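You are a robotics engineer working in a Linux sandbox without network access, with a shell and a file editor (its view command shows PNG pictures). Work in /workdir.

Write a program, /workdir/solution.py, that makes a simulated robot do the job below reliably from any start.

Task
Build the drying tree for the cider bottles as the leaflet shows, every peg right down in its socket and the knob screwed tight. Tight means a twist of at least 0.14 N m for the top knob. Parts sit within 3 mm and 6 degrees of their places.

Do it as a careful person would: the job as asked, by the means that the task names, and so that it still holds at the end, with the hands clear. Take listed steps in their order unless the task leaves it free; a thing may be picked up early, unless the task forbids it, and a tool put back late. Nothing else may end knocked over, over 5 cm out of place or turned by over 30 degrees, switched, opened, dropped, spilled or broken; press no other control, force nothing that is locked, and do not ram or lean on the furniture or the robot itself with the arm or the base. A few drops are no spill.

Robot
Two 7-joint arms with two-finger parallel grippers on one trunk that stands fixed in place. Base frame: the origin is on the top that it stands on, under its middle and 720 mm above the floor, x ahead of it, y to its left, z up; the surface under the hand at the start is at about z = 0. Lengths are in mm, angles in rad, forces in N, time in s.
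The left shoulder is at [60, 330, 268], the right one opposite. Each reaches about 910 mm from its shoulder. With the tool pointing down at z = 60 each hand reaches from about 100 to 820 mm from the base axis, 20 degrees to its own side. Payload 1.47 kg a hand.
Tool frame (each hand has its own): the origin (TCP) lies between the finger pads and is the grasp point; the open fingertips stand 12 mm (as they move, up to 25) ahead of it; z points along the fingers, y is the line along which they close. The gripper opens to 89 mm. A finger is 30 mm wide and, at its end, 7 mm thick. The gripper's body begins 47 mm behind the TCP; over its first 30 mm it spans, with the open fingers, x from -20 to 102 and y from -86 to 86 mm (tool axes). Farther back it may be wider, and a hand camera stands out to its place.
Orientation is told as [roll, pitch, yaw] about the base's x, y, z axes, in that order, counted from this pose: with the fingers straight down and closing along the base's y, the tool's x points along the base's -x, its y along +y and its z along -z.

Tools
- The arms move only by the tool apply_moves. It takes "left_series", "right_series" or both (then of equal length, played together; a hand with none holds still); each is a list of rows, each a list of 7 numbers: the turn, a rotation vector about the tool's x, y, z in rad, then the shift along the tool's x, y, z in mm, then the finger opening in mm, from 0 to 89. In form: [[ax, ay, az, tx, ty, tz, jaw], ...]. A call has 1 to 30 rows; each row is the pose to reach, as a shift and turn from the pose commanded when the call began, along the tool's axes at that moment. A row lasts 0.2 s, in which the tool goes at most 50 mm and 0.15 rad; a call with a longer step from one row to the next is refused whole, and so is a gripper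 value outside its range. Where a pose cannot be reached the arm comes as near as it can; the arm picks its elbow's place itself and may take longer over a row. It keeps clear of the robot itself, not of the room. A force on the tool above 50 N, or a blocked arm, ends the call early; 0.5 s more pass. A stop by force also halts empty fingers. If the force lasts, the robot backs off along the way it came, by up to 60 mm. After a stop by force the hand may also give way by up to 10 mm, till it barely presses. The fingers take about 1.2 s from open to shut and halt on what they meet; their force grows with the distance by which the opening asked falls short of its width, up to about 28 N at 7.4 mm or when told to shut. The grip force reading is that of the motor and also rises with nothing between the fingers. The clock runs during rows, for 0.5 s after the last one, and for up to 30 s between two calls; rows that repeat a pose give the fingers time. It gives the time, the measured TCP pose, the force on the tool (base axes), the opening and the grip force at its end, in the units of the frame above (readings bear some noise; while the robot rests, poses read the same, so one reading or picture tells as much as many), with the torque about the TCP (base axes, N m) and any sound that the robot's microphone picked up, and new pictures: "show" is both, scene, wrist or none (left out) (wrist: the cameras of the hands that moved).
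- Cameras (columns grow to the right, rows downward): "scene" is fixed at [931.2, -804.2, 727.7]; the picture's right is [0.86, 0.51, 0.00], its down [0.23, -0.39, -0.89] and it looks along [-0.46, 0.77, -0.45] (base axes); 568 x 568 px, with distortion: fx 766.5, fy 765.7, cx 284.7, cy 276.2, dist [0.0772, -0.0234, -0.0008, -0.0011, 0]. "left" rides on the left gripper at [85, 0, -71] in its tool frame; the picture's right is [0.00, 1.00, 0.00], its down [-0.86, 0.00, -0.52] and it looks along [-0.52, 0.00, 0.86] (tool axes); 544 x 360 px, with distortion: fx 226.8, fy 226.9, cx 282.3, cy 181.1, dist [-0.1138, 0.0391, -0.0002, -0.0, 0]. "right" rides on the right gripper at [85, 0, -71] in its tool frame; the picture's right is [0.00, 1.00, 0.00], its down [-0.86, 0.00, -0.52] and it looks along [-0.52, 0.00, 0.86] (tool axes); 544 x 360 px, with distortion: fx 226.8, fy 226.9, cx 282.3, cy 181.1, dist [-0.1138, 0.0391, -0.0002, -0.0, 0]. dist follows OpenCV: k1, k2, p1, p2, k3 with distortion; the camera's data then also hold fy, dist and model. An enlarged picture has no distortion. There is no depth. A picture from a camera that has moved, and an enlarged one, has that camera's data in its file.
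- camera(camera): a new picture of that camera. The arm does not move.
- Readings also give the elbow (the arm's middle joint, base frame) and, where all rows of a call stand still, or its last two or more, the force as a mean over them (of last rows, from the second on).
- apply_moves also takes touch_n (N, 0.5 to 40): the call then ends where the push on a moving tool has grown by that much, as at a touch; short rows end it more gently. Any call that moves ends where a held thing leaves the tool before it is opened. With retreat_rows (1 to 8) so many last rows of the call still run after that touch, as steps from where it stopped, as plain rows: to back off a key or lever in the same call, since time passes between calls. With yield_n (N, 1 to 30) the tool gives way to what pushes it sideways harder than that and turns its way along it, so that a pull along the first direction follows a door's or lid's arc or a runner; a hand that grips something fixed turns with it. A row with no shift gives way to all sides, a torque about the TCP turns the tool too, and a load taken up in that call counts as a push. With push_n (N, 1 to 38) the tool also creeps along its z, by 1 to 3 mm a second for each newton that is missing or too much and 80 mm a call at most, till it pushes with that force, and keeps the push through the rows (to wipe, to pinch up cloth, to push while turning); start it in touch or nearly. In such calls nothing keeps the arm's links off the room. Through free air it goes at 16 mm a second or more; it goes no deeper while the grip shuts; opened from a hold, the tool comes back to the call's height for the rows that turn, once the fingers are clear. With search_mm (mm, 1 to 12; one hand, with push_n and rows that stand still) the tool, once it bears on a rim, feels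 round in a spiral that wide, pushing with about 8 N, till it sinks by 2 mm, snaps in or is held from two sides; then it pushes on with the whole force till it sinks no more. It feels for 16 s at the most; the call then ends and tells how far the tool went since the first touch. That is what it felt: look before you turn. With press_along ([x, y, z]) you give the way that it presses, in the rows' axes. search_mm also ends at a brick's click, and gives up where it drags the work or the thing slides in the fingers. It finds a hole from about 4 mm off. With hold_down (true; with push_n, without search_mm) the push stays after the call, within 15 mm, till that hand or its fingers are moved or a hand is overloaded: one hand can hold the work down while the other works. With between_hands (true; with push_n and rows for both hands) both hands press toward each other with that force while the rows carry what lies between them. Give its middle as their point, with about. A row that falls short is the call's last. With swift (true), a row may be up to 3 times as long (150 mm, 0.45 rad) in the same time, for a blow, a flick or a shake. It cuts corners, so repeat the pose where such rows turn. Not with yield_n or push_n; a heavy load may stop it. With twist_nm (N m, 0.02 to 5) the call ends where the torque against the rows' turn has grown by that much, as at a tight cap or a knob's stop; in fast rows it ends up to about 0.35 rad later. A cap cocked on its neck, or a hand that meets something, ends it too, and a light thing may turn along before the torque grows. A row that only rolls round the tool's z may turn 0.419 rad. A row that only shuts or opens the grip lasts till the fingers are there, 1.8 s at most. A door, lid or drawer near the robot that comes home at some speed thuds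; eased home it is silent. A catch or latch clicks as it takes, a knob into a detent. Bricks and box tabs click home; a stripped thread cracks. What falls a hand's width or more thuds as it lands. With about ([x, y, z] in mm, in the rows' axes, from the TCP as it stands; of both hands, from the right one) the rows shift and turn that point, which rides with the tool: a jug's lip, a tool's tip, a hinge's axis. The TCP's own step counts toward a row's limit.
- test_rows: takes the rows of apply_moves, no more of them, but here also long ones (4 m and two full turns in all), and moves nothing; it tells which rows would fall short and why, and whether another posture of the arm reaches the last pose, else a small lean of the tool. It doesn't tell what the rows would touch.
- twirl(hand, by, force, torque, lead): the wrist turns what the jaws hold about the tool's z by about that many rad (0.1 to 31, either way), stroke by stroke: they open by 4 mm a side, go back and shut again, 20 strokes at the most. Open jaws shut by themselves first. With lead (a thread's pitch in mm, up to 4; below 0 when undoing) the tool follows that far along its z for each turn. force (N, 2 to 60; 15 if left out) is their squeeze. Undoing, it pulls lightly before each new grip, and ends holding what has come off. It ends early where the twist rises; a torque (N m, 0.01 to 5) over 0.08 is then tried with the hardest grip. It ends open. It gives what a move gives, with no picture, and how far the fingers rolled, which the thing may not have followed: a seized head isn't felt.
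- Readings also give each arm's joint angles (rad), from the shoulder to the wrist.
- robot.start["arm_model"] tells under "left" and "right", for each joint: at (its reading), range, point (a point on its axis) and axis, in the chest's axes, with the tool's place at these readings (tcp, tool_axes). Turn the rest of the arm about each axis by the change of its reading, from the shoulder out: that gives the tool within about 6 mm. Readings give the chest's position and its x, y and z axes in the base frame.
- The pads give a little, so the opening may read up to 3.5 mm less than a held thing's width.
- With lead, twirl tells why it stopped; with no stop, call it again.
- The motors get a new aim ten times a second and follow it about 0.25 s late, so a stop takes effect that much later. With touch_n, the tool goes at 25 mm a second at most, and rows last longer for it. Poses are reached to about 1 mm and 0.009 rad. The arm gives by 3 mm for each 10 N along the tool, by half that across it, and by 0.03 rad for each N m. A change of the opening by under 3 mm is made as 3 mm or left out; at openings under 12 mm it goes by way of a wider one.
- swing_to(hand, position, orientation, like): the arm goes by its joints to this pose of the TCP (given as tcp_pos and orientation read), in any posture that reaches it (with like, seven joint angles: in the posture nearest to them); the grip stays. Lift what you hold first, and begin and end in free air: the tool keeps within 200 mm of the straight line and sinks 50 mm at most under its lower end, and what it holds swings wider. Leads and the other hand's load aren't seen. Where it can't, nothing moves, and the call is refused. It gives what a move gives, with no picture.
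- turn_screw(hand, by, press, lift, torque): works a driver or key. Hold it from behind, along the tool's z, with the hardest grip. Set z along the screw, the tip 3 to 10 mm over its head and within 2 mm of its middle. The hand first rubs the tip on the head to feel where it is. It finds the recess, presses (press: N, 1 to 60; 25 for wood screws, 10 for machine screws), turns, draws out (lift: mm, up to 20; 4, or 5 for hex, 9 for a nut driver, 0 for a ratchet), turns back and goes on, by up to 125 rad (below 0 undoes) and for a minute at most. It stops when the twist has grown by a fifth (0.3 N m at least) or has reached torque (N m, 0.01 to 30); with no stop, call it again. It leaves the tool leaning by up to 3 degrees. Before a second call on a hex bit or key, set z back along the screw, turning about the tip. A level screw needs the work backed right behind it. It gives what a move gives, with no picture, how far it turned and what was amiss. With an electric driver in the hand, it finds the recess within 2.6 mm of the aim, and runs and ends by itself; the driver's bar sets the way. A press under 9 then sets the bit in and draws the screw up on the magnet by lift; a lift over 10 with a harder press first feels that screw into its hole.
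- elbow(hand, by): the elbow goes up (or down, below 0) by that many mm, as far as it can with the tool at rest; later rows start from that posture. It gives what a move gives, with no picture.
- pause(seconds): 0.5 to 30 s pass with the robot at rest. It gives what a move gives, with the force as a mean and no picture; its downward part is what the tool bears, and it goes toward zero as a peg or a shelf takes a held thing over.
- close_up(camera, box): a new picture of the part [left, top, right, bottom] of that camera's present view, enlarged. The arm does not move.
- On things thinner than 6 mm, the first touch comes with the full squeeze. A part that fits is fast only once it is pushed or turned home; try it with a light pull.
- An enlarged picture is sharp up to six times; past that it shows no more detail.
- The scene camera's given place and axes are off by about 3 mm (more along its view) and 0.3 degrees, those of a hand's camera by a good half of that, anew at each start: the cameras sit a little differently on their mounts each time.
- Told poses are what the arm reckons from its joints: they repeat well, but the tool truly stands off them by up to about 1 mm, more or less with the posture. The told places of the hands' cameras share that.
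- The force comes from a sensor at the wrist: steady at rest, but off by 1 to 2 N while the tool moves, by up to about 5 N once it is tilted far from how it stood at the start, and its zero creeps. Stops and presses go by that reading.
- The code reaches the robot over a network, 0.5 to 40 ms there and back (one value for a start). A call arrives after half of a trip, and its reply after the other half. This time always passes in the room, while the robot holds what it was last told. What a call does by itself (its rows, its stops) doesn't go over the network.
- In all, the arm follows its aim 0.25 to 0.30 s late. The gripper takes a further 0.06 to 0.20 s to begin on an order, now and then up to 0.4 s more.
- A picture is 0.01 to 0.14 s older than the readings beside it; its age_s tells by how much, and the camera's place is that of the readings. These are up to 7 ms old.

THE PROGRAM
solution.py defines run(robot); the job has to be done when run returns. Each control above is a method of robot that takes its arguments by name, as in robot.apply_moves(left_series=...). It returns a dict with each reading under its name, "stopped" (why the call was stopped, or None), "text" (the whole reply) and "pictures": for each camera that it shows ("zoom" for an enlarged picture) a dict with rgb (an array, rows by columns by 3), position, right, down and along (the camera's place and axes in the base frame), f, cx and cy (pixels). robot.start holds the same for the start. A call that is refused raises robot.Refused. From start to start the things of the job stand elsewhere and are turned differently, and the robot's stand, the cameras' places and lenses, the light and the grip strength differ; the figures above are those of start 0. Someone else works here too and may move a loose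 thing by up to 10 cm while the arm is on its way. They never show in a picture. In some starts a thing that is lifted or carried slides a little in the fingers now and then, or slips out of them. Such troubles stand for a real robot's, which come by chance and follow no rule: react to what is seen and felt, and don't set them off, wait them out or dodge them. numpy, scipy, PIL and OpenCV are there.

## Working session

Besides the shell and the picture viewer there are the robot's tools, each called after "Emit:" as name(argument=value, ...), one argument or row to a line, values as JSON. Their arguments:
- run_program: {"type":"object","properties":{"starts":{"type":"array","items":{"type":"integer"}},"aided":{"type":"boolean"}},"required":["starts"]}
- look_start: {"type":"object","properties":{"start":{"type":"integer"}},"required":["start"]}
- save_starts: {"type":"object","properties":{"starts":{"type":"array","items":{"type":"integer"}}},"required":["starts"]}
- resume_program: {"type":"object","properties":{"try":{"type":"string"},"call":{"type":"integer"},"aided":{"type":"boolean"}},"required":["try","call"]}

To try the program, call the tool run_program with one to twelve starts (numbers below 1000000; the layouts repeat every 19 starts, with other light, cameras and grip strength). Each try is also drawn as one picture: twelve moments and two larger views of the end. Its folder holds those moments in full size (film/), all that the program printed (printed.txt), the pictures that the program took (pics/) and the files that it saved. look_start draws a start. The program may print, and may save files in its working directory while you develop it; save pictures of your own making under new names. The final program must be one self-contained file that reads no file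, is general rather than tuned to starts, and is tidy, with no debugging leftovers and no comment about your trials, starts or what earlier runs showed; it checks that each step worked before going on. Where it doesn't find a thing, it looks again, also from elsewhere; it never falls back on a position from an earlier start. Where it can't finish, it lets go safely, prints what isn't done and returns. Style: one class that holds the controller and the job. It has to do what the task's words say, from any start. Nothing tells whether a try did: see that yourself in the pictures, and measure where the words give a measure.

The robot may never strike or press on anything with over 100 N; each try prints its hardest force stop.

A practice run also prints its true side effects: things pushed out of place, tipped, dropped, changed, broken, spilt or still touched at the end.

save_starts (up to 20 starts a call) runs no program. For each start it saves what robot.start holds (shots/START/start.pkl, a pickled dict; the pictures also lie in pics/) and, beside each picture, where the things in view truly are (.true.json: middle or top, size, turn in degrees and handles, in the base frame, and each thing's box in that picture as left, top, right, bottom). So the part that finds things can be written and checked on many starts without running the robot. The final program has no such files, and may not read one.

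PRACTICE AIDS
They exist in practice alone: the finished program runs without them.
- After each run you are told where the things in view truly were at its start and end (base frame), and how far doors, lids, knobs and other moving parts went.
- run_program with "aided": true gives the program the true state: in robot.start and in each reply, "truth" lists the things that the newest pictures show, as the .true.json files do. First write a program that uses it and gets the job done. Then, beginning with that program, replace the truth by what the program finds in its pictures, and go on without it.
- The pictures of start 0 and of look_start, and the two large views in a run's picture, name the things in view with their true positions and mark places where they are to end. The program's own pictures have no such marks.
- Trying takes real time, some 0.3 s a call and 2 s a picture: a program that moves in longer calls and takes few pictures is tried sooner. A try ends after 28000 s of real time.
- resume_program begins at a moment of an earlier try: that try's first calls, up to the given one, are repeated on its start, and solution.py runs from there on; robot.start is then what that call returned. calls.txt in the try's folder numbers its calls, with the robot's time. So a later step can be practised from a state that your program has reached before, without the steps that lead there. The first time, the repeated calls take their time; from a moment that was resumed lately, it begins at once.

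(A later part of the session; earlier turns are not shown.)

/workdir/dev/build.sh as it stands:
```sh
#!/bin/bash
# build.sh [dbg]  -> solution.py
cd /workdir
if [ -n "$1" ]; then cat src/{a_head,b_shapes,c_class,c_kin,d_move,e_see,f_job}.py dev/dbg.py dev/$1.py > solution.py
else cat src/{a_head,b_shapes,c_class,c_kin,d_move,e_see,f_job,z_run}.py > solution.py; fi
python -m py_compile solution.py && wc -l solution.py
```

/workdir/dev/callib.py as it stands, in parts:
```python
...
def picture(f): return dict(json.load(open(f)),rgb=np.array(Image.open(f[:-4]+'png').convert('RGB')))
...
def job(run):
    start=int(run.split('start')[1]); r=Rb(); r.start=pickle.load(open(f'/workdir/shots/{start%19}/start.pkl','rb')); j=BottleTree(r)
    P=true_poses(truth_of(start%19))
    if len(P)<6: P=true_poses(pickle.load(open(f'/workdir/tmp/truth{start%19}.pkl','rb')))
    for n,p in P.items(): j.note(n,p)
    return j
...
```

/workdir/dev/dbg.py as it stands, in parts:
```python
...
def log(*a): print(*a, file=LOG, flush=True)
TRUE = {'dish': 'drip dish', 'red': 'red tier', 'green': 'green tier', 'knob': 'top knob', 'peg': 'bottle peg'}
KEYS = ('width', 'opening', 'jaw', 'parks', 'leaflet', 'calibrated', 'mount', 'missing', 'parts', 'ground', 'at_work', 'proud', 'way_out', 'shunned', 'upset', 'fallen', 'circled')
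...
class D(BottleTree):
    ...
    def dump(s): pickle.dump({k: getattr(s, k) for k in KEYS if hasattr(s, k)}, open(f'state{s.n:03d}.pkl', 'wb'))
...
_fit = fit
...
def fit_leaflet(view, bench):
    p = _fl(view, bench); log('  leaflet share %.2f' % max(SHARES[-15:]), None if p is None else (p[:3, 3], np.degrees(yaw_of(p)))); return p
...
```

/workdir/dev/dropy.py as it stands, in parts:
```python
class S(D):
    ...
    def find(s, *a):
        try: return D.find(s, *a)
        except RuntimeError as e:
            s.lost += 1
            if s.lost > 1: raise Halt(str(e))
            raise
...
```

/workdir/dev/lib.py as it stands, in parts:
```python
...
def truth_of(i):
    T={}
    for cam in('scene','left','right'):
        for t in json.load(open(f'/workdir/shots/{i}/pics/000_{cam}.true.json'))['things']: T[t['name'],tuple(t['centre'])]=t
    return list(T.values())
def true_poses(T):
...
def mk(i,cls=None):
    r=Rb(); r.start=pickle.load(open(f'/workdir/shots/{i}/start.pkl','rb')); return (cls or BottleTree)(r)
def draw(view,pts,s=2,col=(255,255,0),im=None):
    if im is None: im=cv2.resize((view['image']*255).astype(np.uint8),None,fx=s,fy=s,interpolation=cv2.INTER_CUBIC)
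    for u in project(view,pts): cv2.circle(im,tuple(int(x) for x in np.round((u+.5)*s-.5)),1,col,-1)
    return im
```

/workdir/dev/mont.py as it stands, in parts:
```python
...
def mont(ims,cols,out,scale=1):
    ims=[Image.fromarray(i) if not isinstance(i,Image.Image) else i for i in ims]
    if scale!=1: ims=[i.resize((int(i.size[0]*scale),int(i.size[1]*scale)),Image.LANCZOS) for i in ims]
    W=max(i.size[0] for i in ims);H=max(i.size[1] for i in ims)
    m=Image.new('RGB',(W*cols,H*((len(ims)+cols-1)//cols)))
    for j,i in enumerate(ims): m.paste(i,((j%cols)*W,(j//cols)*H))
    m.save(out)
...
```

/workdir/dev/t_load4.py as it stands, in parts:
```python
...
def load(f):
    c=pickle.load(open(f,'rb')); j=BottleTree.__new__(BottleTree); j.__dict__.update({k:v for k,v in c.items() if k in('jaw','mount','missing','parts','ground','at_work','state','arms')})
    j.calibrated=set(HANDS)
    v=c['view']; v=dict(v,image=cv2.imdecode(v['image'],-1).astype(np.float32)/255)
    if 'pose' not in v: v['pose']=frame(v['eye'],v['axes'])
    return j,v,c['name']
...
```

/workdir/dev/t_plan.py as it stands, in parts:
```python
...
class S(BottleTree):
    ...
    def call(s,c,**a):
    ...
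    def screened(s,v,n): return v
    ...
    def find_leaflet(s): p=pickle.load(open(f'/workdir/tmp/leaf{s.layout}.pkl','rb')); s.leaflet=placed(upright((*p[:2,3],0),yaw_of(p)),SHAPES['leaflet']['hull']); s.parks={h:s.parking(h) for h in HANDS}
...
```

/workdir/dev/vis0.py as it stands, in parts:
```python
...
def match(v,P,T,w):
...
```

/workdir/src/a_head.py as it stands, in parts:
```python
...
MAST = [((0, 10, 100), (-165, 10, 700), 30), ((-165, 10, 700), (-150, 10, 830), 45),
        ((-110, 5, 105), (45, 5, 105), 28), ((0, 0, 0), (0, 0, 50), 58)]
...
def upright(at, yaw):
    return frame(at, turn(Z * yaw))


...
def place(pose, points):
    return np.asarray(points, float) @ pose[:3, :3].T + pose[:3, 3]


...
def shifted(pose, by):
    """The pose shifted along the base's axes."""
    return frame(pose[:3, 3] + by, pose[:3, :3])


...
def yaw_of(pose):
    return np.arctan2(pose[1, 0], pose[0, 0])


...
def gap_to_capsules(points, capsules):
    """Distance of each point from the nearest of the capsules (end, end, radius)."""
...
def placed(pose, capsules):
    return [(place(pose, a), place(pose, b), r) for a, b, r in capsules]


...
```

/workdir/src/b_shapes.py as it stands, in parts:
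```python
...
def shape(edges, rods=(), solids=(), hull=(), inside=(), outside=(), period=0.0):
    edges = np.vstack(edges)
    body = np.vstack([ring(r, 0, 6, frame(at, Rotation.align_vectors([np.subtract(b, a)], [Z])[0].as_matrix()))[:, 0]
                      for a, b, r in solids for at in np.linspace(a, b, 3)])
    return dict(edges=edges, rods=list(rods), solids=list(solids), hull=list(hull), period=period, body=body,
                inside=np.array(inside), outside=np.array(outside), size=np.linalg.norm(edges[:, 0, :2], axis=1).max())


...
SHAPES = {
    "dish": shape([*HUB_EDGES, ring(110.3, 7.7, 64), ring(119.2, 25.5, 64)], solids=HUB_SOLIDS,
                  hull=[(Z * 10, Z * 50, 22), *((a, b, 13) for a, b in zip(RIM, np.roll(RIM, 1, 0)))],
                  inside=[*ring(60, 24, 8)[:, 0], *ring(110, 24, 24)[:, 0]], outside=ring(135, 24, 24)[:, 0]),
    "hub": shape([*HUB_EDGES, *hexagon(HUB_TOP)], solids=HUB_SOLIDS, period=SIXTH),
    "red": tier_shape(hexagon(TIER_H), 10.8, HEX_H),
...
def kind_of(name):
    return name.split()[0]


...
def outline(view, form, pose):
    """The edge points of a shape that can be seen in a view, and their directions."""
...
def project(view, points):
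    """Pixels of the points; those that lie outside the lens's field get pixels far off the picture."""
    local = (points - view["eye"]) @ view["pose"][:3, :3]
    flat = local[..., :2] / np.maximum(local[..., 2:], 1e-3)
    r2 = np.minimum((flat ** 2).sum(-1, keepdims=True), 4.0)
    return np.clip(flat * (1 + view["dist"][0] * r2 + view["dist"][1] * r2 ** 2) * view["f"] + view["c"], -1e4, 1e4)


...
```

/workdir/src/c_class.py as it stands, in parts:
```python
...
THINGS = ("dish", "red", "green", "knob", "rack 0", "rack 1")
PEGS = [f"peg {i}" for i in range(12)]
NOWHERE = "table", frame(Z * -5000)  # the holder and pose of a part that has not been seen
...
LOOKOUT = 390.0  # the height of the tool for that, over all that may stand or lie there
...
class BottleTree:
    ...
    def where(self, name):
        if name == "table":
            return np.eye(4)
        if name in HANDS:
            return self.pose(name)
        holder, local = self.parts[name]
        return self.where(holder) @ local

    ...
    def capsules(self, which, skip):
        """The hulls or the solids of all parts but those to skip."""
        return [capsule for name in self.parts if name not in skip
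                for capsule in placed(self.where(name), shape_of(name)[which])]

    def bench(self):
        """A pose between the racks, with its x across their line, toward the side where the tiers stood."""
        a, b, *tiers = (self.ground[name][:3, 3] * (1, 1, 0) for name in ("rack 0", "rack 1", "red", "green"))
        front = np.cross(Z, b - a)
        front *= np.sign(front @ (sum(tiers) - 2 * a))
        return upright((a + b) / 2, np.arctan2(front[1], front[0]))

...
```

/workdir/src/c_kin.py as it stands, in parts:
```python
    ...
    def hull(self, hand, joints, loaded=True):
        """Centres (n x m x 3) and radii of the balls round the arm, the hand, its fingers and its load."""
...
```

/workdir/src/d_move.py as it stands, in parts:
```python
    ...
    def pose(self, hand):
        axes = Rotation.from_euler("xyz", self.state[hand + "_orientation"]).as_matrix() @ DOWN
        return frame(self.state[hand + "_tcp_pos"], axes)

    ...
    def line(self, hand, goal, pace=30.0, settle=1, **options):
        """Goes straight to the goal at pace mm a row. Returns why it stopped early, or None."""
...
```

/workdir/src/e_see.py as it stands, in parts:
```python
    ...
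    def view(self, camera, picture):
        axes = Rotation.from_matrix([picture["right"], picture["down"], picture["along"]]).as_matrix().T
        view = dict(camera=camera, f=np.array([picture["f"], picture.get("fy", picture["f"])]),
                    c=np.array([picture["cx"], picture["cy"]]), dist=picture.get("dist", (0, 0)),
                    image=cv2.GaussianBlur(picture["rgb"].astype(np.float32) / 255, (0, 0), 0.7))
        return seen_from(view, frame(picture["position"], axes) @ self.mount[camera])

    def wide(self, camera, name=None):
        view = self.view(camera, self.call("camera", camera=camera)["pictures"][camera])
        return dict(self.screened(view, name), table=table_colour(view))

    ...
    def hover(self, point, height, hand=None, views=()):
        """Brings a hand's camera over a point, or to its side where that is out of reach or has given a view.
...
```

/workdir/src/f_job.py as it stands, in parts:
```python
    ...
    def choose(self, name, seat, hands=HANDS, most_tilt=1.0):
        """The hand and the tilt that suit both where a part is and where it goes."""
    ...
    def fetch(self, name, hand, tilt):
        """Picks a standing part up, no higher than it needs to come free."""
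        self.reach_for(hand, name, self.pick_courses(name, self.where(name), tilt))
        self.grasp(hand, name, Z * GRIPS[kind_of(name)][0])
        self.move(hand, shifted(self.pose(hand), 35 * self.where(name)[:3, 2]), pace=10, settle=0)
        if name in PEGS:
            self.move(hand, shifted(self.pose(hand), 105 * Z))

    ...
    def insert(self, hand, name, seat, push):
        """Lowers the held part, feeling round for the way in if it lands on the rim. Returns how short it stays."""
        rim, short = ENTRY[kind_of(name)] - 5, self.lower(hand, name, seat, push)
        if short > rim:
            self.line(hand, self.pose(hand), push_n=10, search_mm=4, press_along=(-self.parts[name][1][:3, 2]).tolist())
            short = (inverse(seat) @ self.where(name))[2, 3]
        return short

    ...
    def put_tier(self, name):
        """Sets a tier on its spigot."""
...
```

```bash
cd /workdir && grep -h leaflet runs/043_start190/log.txt runs/043_start209/log.txt; cat > dev/t_190.py <<'EOF'
exec(open('dev/lib.py').read())
j=mk(0); st=sorted(glob.glob('runs/043_start190/state3*.pkl')); print(st)
f=[s for s in st if int(s[-7:-4])<=337][-1]; j.__dict__.update(pickle.load(open(f,'rb')))
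print('leaflet',len(j.leaflet)); 
if j.leaflet: print(j.leaflet[0],j.leaflet[-1])
p=pickle.load(open('tmp/leaf0.pkl','rb')); print(p[:3,3],np.degrees(yaw_of(p)))
L=placed(upright((*p[:2,3],0),yaw_of(p)),SHAPES['leaflet']['hull']); print(L[-1])
for q in ([1.56,-1.06,0.14,2.25,-0.6,1.88,-0.04],[1.53,-1.18,0.01,2.82,-0.59,1.65,0.23]):
    C,r=j.hull('left',np.array(q)); print((gap_to_capsules(C,L)-r)[0,:26].round()); print((gap_to_capsules(C,MAST)-r)[0,:26].round()); print(C[0,6:15].round())
EOF
python dev/t_190.py; grep -h -E " load peg" runs/0*/log.txt | sed -E 's/.*slid \[([^]]*)\].*/\1/' | awk '{a=$3<0?-$3:$3; b=$1<0?-$1:$1; n++; if(a>3||b>3) {k++; print}} END{print n,k}' | tail -20
```

```text
  leaflet share 0.52 None
  leaflet share 0.54 None
  leaflet share 0.57 None
  leaflet share 0.96 (array([163.43, 621.94,   0.  ]), np.float64(-1.8044950153578208))
['runs/043_start190/state303.pkl', 'runs/043_start190/state326.pkl', 'runs/043_start190/state347.pkl', 'runs/043_start190/state367.pkl', 'runs/043_start190/state388.pkl', 'runs/043_start190/state396.pkl']
leaflet 0
[185.51 618.65  12.28] -1.7192111844836773
(array([ 20.49, 413.51, 261.04]), array([ 33.09, 833.32, 261.04]), 25)
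[ 51.  33.  19.  11.  10.  18.  17. -12.  -4.   8.  40.  74. 117. 130. 155. 220. 248. 193. 213. 234. 255. 322. 359. 401. 328. 358.]
[227. 227. 232. 245. 252. 256. 238. 286. 333. 379. 444. 508. 483. 493. 509. 542. 470. 519. 468. 418. 368. 357. 316. 278. 207. 238.]
[[-20. 329. 268.]
 [-21. 376. 295.]
 [-21. 424. 321.]
 [ 58. 458. 340.]
 [ 58. 522. 376.]
 [ 57. 586. 411.]
 [ 18. 562. 453.]
 [ 74. 559. 460.]
 [129. 555. 466.]]
[ 51.  33.  19.  11.  10.  18.  19. -14. -11.  -8.  16.  42.  92.  99. 122. 193. 190. 171. 167. 164. 160. 214. 242. 277. 197. 230.]
[227. 227. 232. 245. 252. 256. 236. 286. 336. 385. 452. 519. 499. 513. 531. 536. 458. 506. 452. 398. 345. 326. 289. 258. 180. 213.]
[[-20. 327. 268.]
 [-22. 377. 289.]
 [-24. 427. 309.]
 [ 54. 465. 324.]
 [ 51. 533. 352.]
 [ 49. 601. 380.]
 [ 17. 579. 428.]
 [ 73. 582. 429.]
 [129. 584. 429.]]
-6.78  0.26 -1.03
 3.94  0.43 -1.69
-6.08  0.91  3.96
-4.85 -0.7   4.58
-6.17  0.73  3.99
-5.57  0.15  5.38
-3.52  0.36  2.95
-5.24  0.74  3.7 
-5.14 -0.85  3.13
625 9
```

```bash
cd /workdir && for f in runs/0{3,4}*/log.txt; do s=$(grep -h "leaflet share" $f | awk '{printf "%s%s ", $3, ($4=="None"?"x":"")}'); [ -n "$s" ] && echo -n "$(dirname $f | sed 's/runs.//;s/start//'): $s| "; done; echo; ls runs/043_start190/pics | head -20; cat dev/t_leaf3.py
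```

```text
033_152: 0.96 | 033_153: 0.93 | 033_154: 0.92 | 033_155: 0.65 | 033_156: 0.95 | 033_157: 0.95 | 033_158: 0.96 | 033_165: 0.95 | 034_153: 0.93 | 034_154: 0.92 | 034_156: 0.95 | 034_158: 0.97 | 038_159: 0.95 | 038_160: 0.97 | 038_161: 0.97 | 038_162: 0.92 | 038_163: 0.98 | 038_164: 0.97 | 038_166: 0.93 | 038_167: 0.97 | 039_171: 0.94 | 039_172: 0.35x 0.35x 0.95 | 039_173: 0.96 | 039_174: 0.93 | 039_175: 0.94 | 039_176: 0.96 | 039_177: 0.96 | 039_184: 0.94 | 040_203: 0.93 | 040_222: 0.94 | 040_241: 0.95 | 043_190: 0.52x 0.54x 0.57x | 043_209: 0.96 | 043_260: 0.96 | 043_279: 0.91 | 
000_left.json
000_left.png
000_right.json
000_right.png
000_scene.json
000_scene.png
001_left.json
001_left.png
002_zoom.json
002_zoom.png
003_zoom.json
003_zoom.png
004_zoom.json
004_zoom.png
005_zoom.json
005_zoom.png
006_zoom.json
006_zoom.png
007_right.json
007_right.png
exec(open('/workdir/dev/callib.py').read())
SH=[]; _fit=fit
def fit(*a):
    r=_fit(*a); SH.append(r[:2]); return r
R={}
for f in sorted(glob.glob('runs/0[23]*/pics/000_scene.json'))+[f'shots/{i}/pics/000_scene.json' for i in range(19)]:
    start=int(re.search(r'(?:start|shots/)(\d+)',f)[1])
    if (start,) in R or start%2!=int(sys.argv[1]) or f.startswith(('runs/031','runs/032')): continue
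    R[start,]=1; j=job(f'start{start}'); j.ground={n:j.where(n) for n in THINGS}
    v=j.screened(j.view('scene',picture(f)),None); t0=time.time(); fit_leaflet(v,j.bench()); p,share=max(SH[-15:],key=lambda r:r[1])
    print('%02d'%(start%19),start,'%.2f'%share,p[:3,3].round(),'%.0f'%np.degrees(yaw_of(p)),'%.1fs'%(time.time()-t0),flush=True)
    if start<19: pickle.dump(p,open(f'tmp/leaf{start}.pkl','wb'))
```

```bash
cd /workdir && cat dev/callib.py dev/mont.py; ls runs/043_start190/pics/*scene.png runs/033_start155/pics/*scene.png runs/039_start172/pics/*scene.png; cat > dev/t_leaf4.py <<'EOF'
exec(open('/workdir/dev/callib.py').read())
SH=[]; _fit=fit
def fit(*a):
    r=_fit(*a); SH.append(r[:2]); return r
ims=[]
for f in sys.argv[1:]:
    start=int(re.search(r'(?:start|shots/)(\d+)',f)[1])
    j=job(f'start{start}'); j.ground={n:j.where(n) for n in THINGS}
    v=j.screened(j.view('scene',picture(f)),None); v['screens']=j.capsules('solids',[]); fit_leaflet(v,j.bench()); p,share=max(SH[-15:],key=lambda r:r[1])
    print(f,'%.2f'%share,p[:3,3].round(),'%.0f'%np.degrees(yaw_of(p)))
    im=draw(v,outline(v,SHAPES['leaflet'],p)[0]); c=(project(v,place(p,Z*130))*2).astype(int); x0=np.clip(c[0]-250,0,im.shape[1]-500); y0=np.clip(c[1]-250,0,im.shape[0]-500); ims.append(im[y0:y0+500,x0:x0+500])
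cv2.imwrite('tmp/leaf.png',np.hstack(ims)[...,::-1])
EOF
python dev/t_leaf4.py $(ls runs/043_start190/pics/*scene.json | head -4 | tail -3)
```

```text
exec(open('/workdir/dev/lib.py').read())
import re
from PIL import Image
def zooms(run):
    calls=[int(l.split()[0]) for l in open(run+'/calls.txt') if 'close_up' in l]
    files=sorted(glob.glob(run+'/pics/*_zoom.json'),key=lambda f:int(os.path.basename(f).split('_')[0]))
    return dict(zip(calls,files))
def picture(f): return dict(json.load(open(f)),rgb=np.array(Image.open(f[:-4]+'png').convert('RGB')))
def calibrations(run):
    "yields hand, dish guess, list of pictures"
    Zs=zooms(run); cur=None; last=None; L=open(run+'/log.txt').read().split('\n')
    for l in L:
        m=re.match(r'\d+ t=\S+ calibrate (\w+)',l)
        if m: cur=(m[1],last,[])
        m=re.match(r'  (\d+) measure dish (\w+) share \S+ \[([^\]]*)\].*err \[([^\]]*)\]',l)
        if m:
            last=np.array(m[3].split(),float); true=last-np.array(m[4].split(),float)
            if cur and int(m[1]) in Zs: cur[2].append(Zs[int(m[1])])
        if cur and (l.startswith('mount') or 'FAIL in calibrate' in l):
            yield (*cur,true,l); cur=None
def job(run):
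    start=int(run.split('start')[1]); r=Rb(); r.start=pickle.load(open(f'/workdir/shots/{start%19}/start.pkl','rb')); j=BottleTree(r)
    P=true_poses(truth_of(start%19))
    if len(P)<6: P=true_poses(pickle.load(open(f'/workdir/tmp/truth{start%19}.pkl','rb')))
    for n,p in P.items(): j.note(n,p)
    return j
def look(j,h,f):
    v=j.view(h,picture(f)); lens,tool=j.lens[h]; T=v['pose']@inverse(j.mount[h])@inverse(lens['pose'])@tool
    j.state[h+'_tcp_pos']=T[:3,3]; j.state[h+'_orientation']=Rotation.from_matrix(T[:3,:3]@DOWN).as_euler('xyz'); return v
import sys,pickle
from PIL import Image
def mont(ims,cols,out,scale=1):
    ims=[Image.fromarray(i) if not isinstance(i,Image.Image) else i for i in ims]
    if scale!=1: ims=[i.resize((int(i.size[0]*scale),int(i.size[1]*scale)),Image.LANCZOS) for i in ims]
    W=max(i.size[0] for i in ims);H=max(i.size[1] for i in ims)
    m=Image.new('RGB',(W*cols,H*((len(ims)+cols-1)//cols)))
    for j,i in enumerate(ims): m.paste(i,((j%cols)*W,(j//cols)*H))
    m.save(out)
if __name__=='__main__':
    ims=[]
    for f in sys.argv[3:]:
        if f.endswith('.pkl'):
            d=pickle.load(open(f,'rb')); ims.append(d.get('zoom',d['pic'])['rgb'])
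        else: ims.append(Image.open(f).convert('RGB'))
    mont(ims,int(sys.argv[2]),sys.argv[1])
runs/033_start155/pics/000_scene.png
runs/033_start155/pics/008_scene.png
runs/033_start155/pics/025_scene.png
runs/033_start155/pics/163_scene.png
runs/033_start155/pics/338_scene.png
runs/039_start172/pics/000_scene.png
runs/039_start172/pics/008_scene.png
runs/039_start172/pics/020_scene.png
runs/039_start172/pics/034_scene.png
runs/039_start172/pics/051_scene.png
runs/043_start190/pics/000_scene.png
runs/043_start190/pics/009_scene.png
runs/043_start190/pics/024_scene.png
runs/043_start190/pics/040_scene.png
runs/043_start190/pics/114_scene.png
runs/043_start190/pics/009_scene.json 0.87 [168. 617.  -9.] -1
runs/043_start190/pics/024_scene.json 0.76 [170. 614.  -8.] -1
runs/043_start190/pics/040_scene.json 0.75 [170. 613.  -8.] -1
```

View /workdir/tmp/leaf.png

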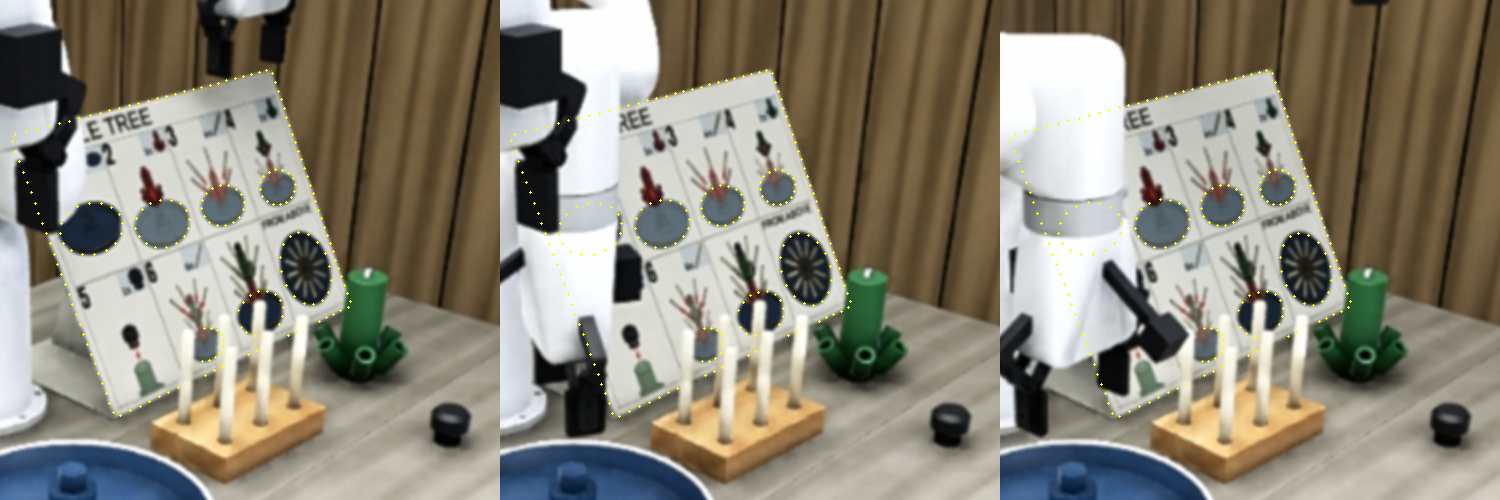

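```bash
cd /workdir && sed -n 1,75p runs/043_start190/log.txt | grep -v -E '^  [0-9]+ [0-9.]+ (apply|swing)|^  travel' | cut -c1-170
```

```text
0 t=0.0 find ('left', 'right')
  2 measure dish True share 0.82 [288.97 219.95   3.92] yaw -0.0 moved [-6.03  9.95  3.92] err [-3.06 -0.99  3.92] yaw -20.0 tilt 0.1/0
  3 measure green True share 0.94 [288.18 668.76   4.42] yaw 9.5 moved [-1.82 -1.24  4.42] err [-2.74 -1.24  3.92] yaw -0.5 tilt 0.1/0
  4 measure knob True share 0.88 [438.44 599.79   3.28] yaw -7.0 moved [ 8.44 -0.21  3.28] err [-0.57 -1.21  3.28] yaw -1.0 tilt 0.0/0
  5 measure rack 0 True share 0.74 [287.56 457.7    3.86] yaw -93.1 moved [2.56 7.7  3.86] 
  6 measure rack 1 True share 0.51 [577.73 886.63  -3.31] yaw 19.9 moved [-2.27 -3.37 -3.31] 
  8 measure red True share 0.92 [ 386.83 -150.15    1.33] yaw 22.2 moved [-3.17  9.85  1.33] err [-2.99 -0.17  0.83] yaw 0.2 tilt 0.2/0
  leaflet share 0.52 None
9 t=0.0 calibrate left
  12 measure dish True share 0.95 [291.18 220.29   4.07] yaw -0.0 moved [2.21 0.34 0.15] err [-0.78 -0.7   4.07] yaw -20.0 tilt 0.1/0
  14 measure dish True share 0.97 [292.34 223.37   3.95] yaw -0.0 moved [ 1.15  3.08 -0.12] err [0.36 2.37 3.95] yaw -20.0 tilt 0.0/0
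  16 measure dish True share 0.94 [290.66 224.09   4.18] yaw -0.0 moved [-1.68  0.72  0.23] err [-1.3   3.09  4.18] yaw -20.0 tilt 0.1/0
  18 measure dish True share 0.97 [293.08 222.39   4.28] yaw -0.0 moved [ 2.42 -1.7   0.1 ] err [1.1  1.41 4.28] yaw -20.0 tilt 0.0/0
  20 measure dish True share 0.96 [291.47 220.18   4.07] yaw -0.0 moved [-1.62 -2.21 -0.2 ] err [-0.49 -0.8   4.07] yaw -20.0 tilt 0.1/0
mount [ 1.26 -0.55  4.28] [ 0.87 -0.03 -0.6 ]
  leaflet share 0.54 None
21 t=25.9 calibrate right
  25 measure dish True share 0.96 [293.31 221.12   1.  ] yaw -0.0 moved [ 2.29 -1.01  0.92] err [1.32 0.15 1.  ] yaw -20.0 tilt 0.0/0
  27 measure dish True share 0.93 [290.27 221.99   0.8 ] yaw -0.0 moved [-3.05  0.87 -0.2 ] err [-1.69  1.    0.8 ] yaw -20.0 tilt 0.1/0
  29 measure dish True share 0.95 [289.99 220.22   1.13] yaw -0.0 moved [-0.28 -1.78  0.34] err [-1.94 -0.75  1.13] yaw -20.0 tilt 0.1/0
  31 measure dish True share 0.95 [291.15 222.29   1.46] yaw -0.0 moved [1.16 2.07 0.33] err [-0.81  1.3   1.46] yaw -20.0 tilt 0.1/0
  33 measure dish True share 0.96 [293.62 221.21   1.13] yaw -0.0 moved [ 2.47 -1.08 -0.34] err [1.61 0.24 1.13] yaw -20.0 tilt 0.0/0
mount [0.32 0.75 1.86] [-0.63  0.5   0.14]
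  leaflet share 0.57 None
34 t=51.2 inspect right dish
  36 measure dish True share 0.94 [291.52 220.07  -0.45] yaw -0.0 moved [-0.15 -0.61 -0.46] err [-0.47 -0.87 -0.45] yaw -20.0 tilt 0.1/0
  37 measure dish True share 0.92 [291.4  219.92  -0.83] yaw 20.1 moved [-0.12 -0.15 -0.38] err [-0.56 -0.99 -0.83] yaw 0.1 tilt 0.2/0
37 t=55.0 make_room
37 t=55.0 put_tier red
37 t=55.0 take red
37 t=55.0 fetch red right 0.0
  41 measure red True share 0.91 [ 388.95 -149.86    0.12] yaw 22.2 moved [ 2.12  0.28 -1.22] err [-0.96  0.16 -0.38] yaw 0.2 tilt 0.1/0
  43 measure red True share 0.84 [ 388.9  -149.66    0.18] yaw 22.2 moved [-0.05  0.2   0.06] err [-1.07  0.34 -0.32] yaw 0.2 tilt 0.0/0
47 t=68.2 bring right red dish
  50 load red True shares [0.81 0.81] slid [ 0.14 -0.23 -0.19] [0.1  0.06 0.02] err [-0.18  0.14 -0.13] yaw 0.1 tilt 0.4/0
  50 measure dish True share 0.96 [291.57 220.8    0.41] yaw 20.1 moved [0.05 0.73 0.87] err [-0.43 -0.21  0.41] yaw 0.1 tilt 0.0/0
51 t=72.8 push_down right 10
  short -0.2
52 t=77.2 release right red dish
  55 measure red True share 0.92 [291.64 220.85  50.67] yaw 50.5 moved [0.08 0.06 0.25] err [-0.32 -0.13  0.17] yaw -0.5 tilt 0.0/0
55 t=80.2 put_peg red
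```

```bash
cd /workdir && cat > dev/t_first.py <<'EOF'
exec(open('/workdir/dev/callib.py').read())
TP={}
for i in range(19):
    P=true_poses(truth_of(i))
    if len(P)<6: P=true_poses(pickle.load(open(f'/workdir/tmp/truth{i}.pkl','rb')))
    TP[i]=P
R={}
for f in sorted(glob.glob('runs/0[234]*/log.txt')):
    start=int(re.search(r'start(\d+)',f)[1]); L=open(f).read().split('\n')
    if not L[0].startswith('0 t=0.0 find'): continue
    for l in L[1:]:
        if 'calibrate' in l: break
        m=re.match(r'  (\d+) measure (\w+)( \d)? (\w+) share (\S+) \[([^\]]*)\]',l)
        if m:
            p=np.array(m[6].split(),float); d=min(np.linalg.norm(p[:2]-q[:2,3]) for n,q in TP[start%19].items() if kind_of(n)==m[2])
            R.setdefault((m[2],d<35),{})[start,int(m[1])]=float(m[5])
for k,v in sorted(R.items()):
    s=sorted(v.items(),key=lambda x:x[1],reverse=not k[1]); print(k,len(s),' '.join(f'{b}({a[0]})' for a,b in s[:12]))
EOF
python dev/t_first.py
```

```text
('dish', np.True_) 67 0.63(136) 0.7(155) 0.78(184) 0.79(222) 0.8(22) 0.8(203) 0.8(241) 0.81(279) 0.82(174) 0.82(190) 0.82(260) 0.84(32)
('green', np.False_) 3 0.27(32) 0.05(110) 0.04(105)
('green', np.True_) 69 0.12(209) 0.52(129) 0.6(241) 0.78(158) 0.83(28) 0.84(24) 0.84(122) 0.85(101) 0.86(21) 0.86(109) 0.86(154) 0.87(24)
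('knob', np.False_) 33 0.68(28) 0.53(156) 0.5(23) 0.49(156) 0.48(177) 0.46(24) 0.46(174) 0.43(155) 0.41(23) 0.39(137) 0.39(137) 0.38(23)
('knob', np.True_) 66 0.62(159) 0.73(121) 0.74(21) 0.76(120) 0.8(136) 0.82(119) 0.82(177) 0.83(104) 0.83(149) 0.83(241) 0.84(101) 0.84(279)
('rack', np.False_) 24 0.51(190) 0.47(121) 0.35(158) 0.33(145) 0.3(146) 0.29(120) 0.29(158) 0.27(122) 0.25(122) 0.24(24) 0.24(145) 0.24(157)
('rack', np.True_) 139 0.13(173) 0.41(28) 0.46(28) 0.7(119) 0.72(172) 0.74(190) 0.76(151) 0.77(129) 0.77(177) 0.77(184) 0.79(133) 0.79(135)
('red', np.False_) 3 0.24(156) 0.2(144) 0.16(137)
('red', np.True_) 71 0.11(105) 0.57(166) 0.58(177) 0.59(153) 0.62(160) 0.7(100) 0.75(137) 0.79(21) 0.82(162) 0.82(203) 0.83(152) 0.83(260)
```

```bash
cd /workdir && grep -H "left the tool" runs/0*/log.txt | sed 's/runs.//;s/.log.txt//' | cut -c1-230 | awk '!s[$1]++' | head -20; grep -h -E "measure rack . True" runs/03[3-9]*/log.txt runs/04*/log.txt | awk '{print $7}' | sort -n | head -30 | tr '\n' ' '; grep -h -E "measure rack . True" runs/03[3-9]*/log.txt runs/04*/log.txt | wc -l; sed -n 519,527p runs/043_start279/log.txt | cut -c1-200
```

```text
023_start28:  17 23.0 swing l  [267.9, -221.3, 240.4] [0.006, 0.003, 2.339] F [0.0, -0.1, -0.2] w 5.6 1.7 ['stopped (left hand): the held thing left the tool']
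023_start28:stopped (left hand): the held thing left the tool; the commanded pose is now the measured one
023_start30:  154 228.6 swing l  [620.8, 232.0, 198.9] [0.012, -0.011, 1.693] F [0.3, 5.6, -2.1] w 0.0 15.4 ['heard: thud', 'stopped (left hand): the held thing left the tool']
023_start30:stopped (left hand): the held thing left the tool; the commanded pose is now the measured one
028_start109:  54 78.4 apply l  [219.0, -128.1, 235.2] [-0.002, 0.009, 1.881] F [0.3, 0.2, -0.5] w 22.0 1.7 ['heard: thud', 'stopped in row 5 (left hand): the held thing left the tool']
028_start109:stopped in row 5 (left hand): the held thing left the tool; the commanded pose is now the measured one
033_start152:  62 98.0 swing r  [378.8, 109.6, 190.4] [0.007, -0.009, -2.855] F [-3.5, 2.6, 0.0] w 2.0 1.5 ['stopped (right hand): the held thing left the tool'] [ 0.94  0.28 -0.    1.79  0.    1.08  0.66]
033_start154:  267 490.2 apply l  [343.5, -94.3, 140.7] [-0.002, 0.002, 2.566] F [1.3, 0.3, 1.7] w 22.7 28.1 ['stopped in row 4 (left hand): the held thing left the tool'] [ 0.91  0.23  0.08  2.02 -0.02  0.9   0.42]
033_start165:  215 438.0 swing l  [334.3, 353.4, 290.5] [0.009, 0.03, -2.929] F [0.8, -0.1, 2.0] w 4.7 1.6 ['stopped (left hand): the held thing left the tool'] [-0.27 -0.75  0.13  2.49  0.1   1.37  0.02]
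036_start154:  34 239.1 apply l  [622.5, 158.5, 177.9] [-0.007, -0.597, -2.313] F [-0.6, 0.8, 2.2] w 0.0 1.5 ['stopped in row 5 (left hand): the held thing left the tool'] [0.07 0.77 0.06 1.12 0.43 1.63 0.89]
043_start209:  60 78.9 swing r  [308.0, 194.3, 211.3] [0.008, -0.014, -2.286] F [-2.8, 1.2, -0.5] w 11.9 1.4 ['heard: thud', 'stopped (right hand): the held thing left the tool'] [ 1.1   0.4   0.04  1.57 -0.02  1.2   0.29]
043_start279:  354 716.0 swing l  [376.3, 398.4, 406.0] [-0.175, -0.253, -2.979] F [2.6, -11.4, -0.4] w 0.0 23.1 ['heard: thud, thud', 'stopped (left hand): the held thing left the tool'] [-0.12 -0.27  0.02  1.78 -0.16  1.89  0.02
0.51 0.60 0.62 0.62 0.64 0.64 0.64 0.64 0.65 0.65 0.66 0.66 0.66 0.66 0.66 0.66 0.67 0.68 0.68 0.68 0.68 0.68 0.69 0.69 0.69 0.69 0.69 0.70 0.70 0.70 427
355 SLIP the peg 1 slipped out of the left hand  -0.08, -0.07]
right_moment: [0.02, -0.06, 0.01]
right_grip_width: 35.5
right_grasp_force: 0.1
right_joint angles: [-0.752, -0.417, -0.024, 1.895, -0.007, 1.66, 0.009]
right_elbow: [8.0, -283.1, 556.9]
chest position: [0.0, -0.0, 268.3]
chest axes: [[1.0, 0.0, 0.0], [0.0, 1.0, 0.0], [0.0, 0.0, 1.0]]
355 FAIL in bring: the peg 1 slipped out of the left hand
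```

```bash
cd /workdir && cp -r src old/src_043 && python - <<'EOF'
import glob
from PIL import Image
import sys; sys.path.insert(0,'dev')
from mont import mont
mont([Image.open(f'shots/{i}/pics/000_scene.png').convert('RGB') for i in range(18)],6,'tmp/m.png',0.42)
EOF
cat dev/ed.py dev/res.py dev/dropy.py dev/full.py; ls runs/043_start279/film; tail -12 runs/043_start279/calls.txt | cut -c1-150
```

```text
def sub(p,a,b,new):
    p='/workdir/src/'+p+'.py'; s=open(p).read(); i=s.index(a); k=s.index(b,i) if b else len(s); open(p,'w').write(s[:i]+new+s[k:])
def rep(p,a,b):
    p='/workdir/'+(p if '/' in p else 'src/'+p)+'.py'; s=open(p).read(); assert s.count(a)==1,(a,s.count(a)); open(p,'w').write(s.replace(a,b))
class S(D):
    keep = False
    def put_pegs(s, tier, *a): pass
    def centre_tiers(s): pass
    def tighten(s, hand): raise Halt('knob on the stud')
    def get_ready(s): pass
    def put_tier(s, name):
        if s.parts[name][0] != SEATS[name][0]: D.put_tier(s, name)
def run(robot):
    import glob
    t = robot.start['t']; here = np.array(robot.start['left_tcp_pos'])
    for run, n, when in TARGETS:
        if abs(when - t) < 1.5: break
    else: print('no target', t); return
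    j = S(robot, f'{run}/state{n:03d}.pkl')
    try: j.build()
    except Halt as e: print('HALT', e)
    print(run, 'calls', j.n, 't', j.state['t'])
TARGETS = [('034_start153', 95, 131.3), ('034_start154', 110, 158.2), ('034_start158', 99, 135.4)]
class S(D):
    keep = False; pegs = False; todo = ('red', 'green', 'knob')
    def let_fall(s, hand, name, when):
        if s.plan.get(name) != when: return
        del s.plan[name]; log('DROP', name, when, s.where(name)[:3, 3]); s.drops.append(f'{name}@{when}')
        BottleTree.set_jaw(s, hand, 89); BottleTree.set_jaw(s, hand, 0); s.check_load(hand)
    def bring(s, hand, name, base, seats):
        s.let_fall(hand, name, 'lift')
        if s.plan.get(name) == 'high':
            s.line(hand, shifted(s.pose(hand), s.rng.uniform(30, 80) * Z)); s.let_fall(hand, name, 'high')
        if s.plan.get(name) == 'way':
            top, goal = s.where(name)[:3, 3], poised(name, s.where(base) @ seats[0])[:3, 3]; at = top + s.rng.uniform(0.2, 0.7) * (goal - top) + 20 * Z
            try: s.approach(hand, [[upright(at, r) @ inverse(s.parts[name][1])] for r in ROLLS], name)
            except RuntimeError: pass
            s.way_out = None; s.let_fall(hand, name, 'way')
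        return D.bring(s, hand, name, base, seats)
    def measure_load(s, view, hand):
        s.let_fall(hand, s.on(hand)[0], 'poised'); return D.measure_load(s, view, hand)
    def put_pegs(s, tier, *a):
        if s.pegs and tier == 'red': D.put_pegs(s, tier)
    def free_sockets(s, tier): return D.free_sockets(s, tier)
    def centre_tiers(s): pass
    lost = 0
    def find(s, *a):
        try: return D.find(s, *a)
        except RuntimeError as e:
            s.lost += 1
            if s.lost > 1: raise Halt(str(e))
            raise
    def tighten(s, hand):
        if 'knob@poised' in s.drops: return D.tighten(s, hand)
        raise Halt('knob on the stud')
def run(robot):
    j = S(robot); j.drops = []; j.rng = np.random.default_rng(int(1e3 * robot.start['pictures']['scene']['f']))
    j.plan = {n: j.rng.choice(['high', 'poised', 'poised'] if n == 'knob' else ['lift', 'high', 'way', 'poised']) for n in j.todo}; t0 = time.process_time()
    try: j.build()
    except Halt as e: print('HALT', e)
    print(j.drops, 'calls', j.n, 't', j.state['t'], 'cpu %.0f' % (time.process_time() - t0))
def run(robot):
    j = D(robot); t0 = time.process_time()
    try: j.build()
    except Halt as e: print('HALT', e)
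    print('calls', j.n, 't', j.state['t'], 'cpu %.0f' % (time.process_time() - t0))
00_0s.png
01_18s.png
02_57s.png
03_81s.png
04_113s.png
05_158s.png
06_206s.png
07_295s.png
08_370s.png
09_478s.png
10_662s.png
11_729s.png
354 716.0 s swing_to
355 717.2 s pause
356 718.8 s apply_moves
357 720.5 s apply_moves
358 721.5 s apply_moves
359 722.5 s apply_moves
360 723.5 s apply_moves
361 724.5 s apply_moves
362 725.5 s apply_moves
363 726.5 s apply_moves
364 727.5 s apply_moves
365 729.0 s swing_to
```

View /workdir/tmp/m.png

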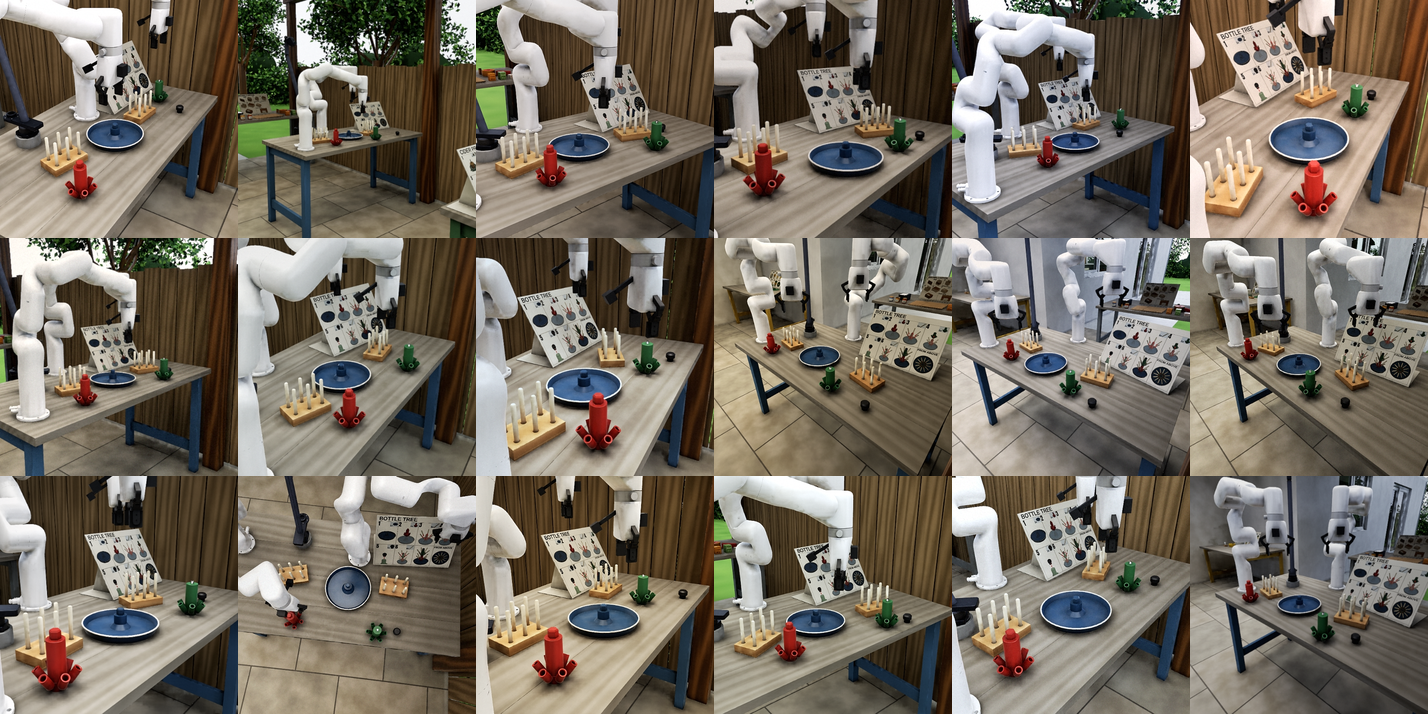

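```bash
cd /workdir && cat > dev/pegx.py <<'EOF'
class S(D):
    keep = False
    def shot(s, cam, tag):
        v = s.wide(cam); T = [t for t in s.state['truth'] if t['name'] == 'bottle peg']
        v = dict(v, image=cv2.imencode('.png', np.round(v['image'] * 255).astype(np.uint8))[1])
        pickle.dump(dict(view=v, truth=T), open(f'shot{s.n:03d}_{tag}.pkl', 'wb')); return T
def run(robot):
    j = S(robot); rng = np.random.default_rng(int(1e3 * robot.start['pictures']['scene']['f']))
    j.find(); j.find_leaflet(); j.put_tier('red')
    for peg in rng.permutation(PEGS)[:5]:
        peg = str(peg)
        try:
            hand, tilt = j.choose(peg, j.where(peg)); j.fetch(peg, hand, tilt)
            j.line(hand, shifted(j.pose(hand), rng.uniform(60, 130) * Z))
            P = j.pose(hand); goal = j.where('dish')[:3, 3] + (rng.uniform(-40, 120), rng.uniform(-60, 60), 0); way = (goal - P[:3, 3]) * (1, 1, 0)
            n = int(np.linalg.norm(way) / 40) + 1; k = rng.integers(0, max(1, n - 1))
            j.call('apply_moves', **{hand + '_series': [[0, 0, 0, *(P[:3, :3].T @ way * (i + 1) / n).tolist(), 30 if i >= k else 0] for i in range(n)]})
            j.jaw[hand] = 89; j.parts[peg] = NOWHERE; j.call('pause', seconds=2)
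        except RuntimeError as e: print('skip', e)
    seen = {}
    for point in [j.where(n)[:3, 3] for n in ('dish', 'rack 0', 'rack 1', 'green', 'knob')] + [j.ground['red'][:3, 3]]:
        try: hand = j.hover(point, LOOKOUT)
        except RuntimeError: continue
        for t in j.shot(hand, 'hand'): seen[tuple(np.round(np.array(t['centre']) / 8))] = t
    j.shot('scene', 'scene'); j.dump()
    d = j.where('dish')[:3, 3]
    print([(int(np.linalg.norm((t['centre'] - d)[:2])), int(t['centre'][2]), int(t['tilt'])) for t in seen.values() if abs(t['centre'][2] - 66) > 2])
EOF
dev/build.sh pegx
```

```text
1801 solution.py
```

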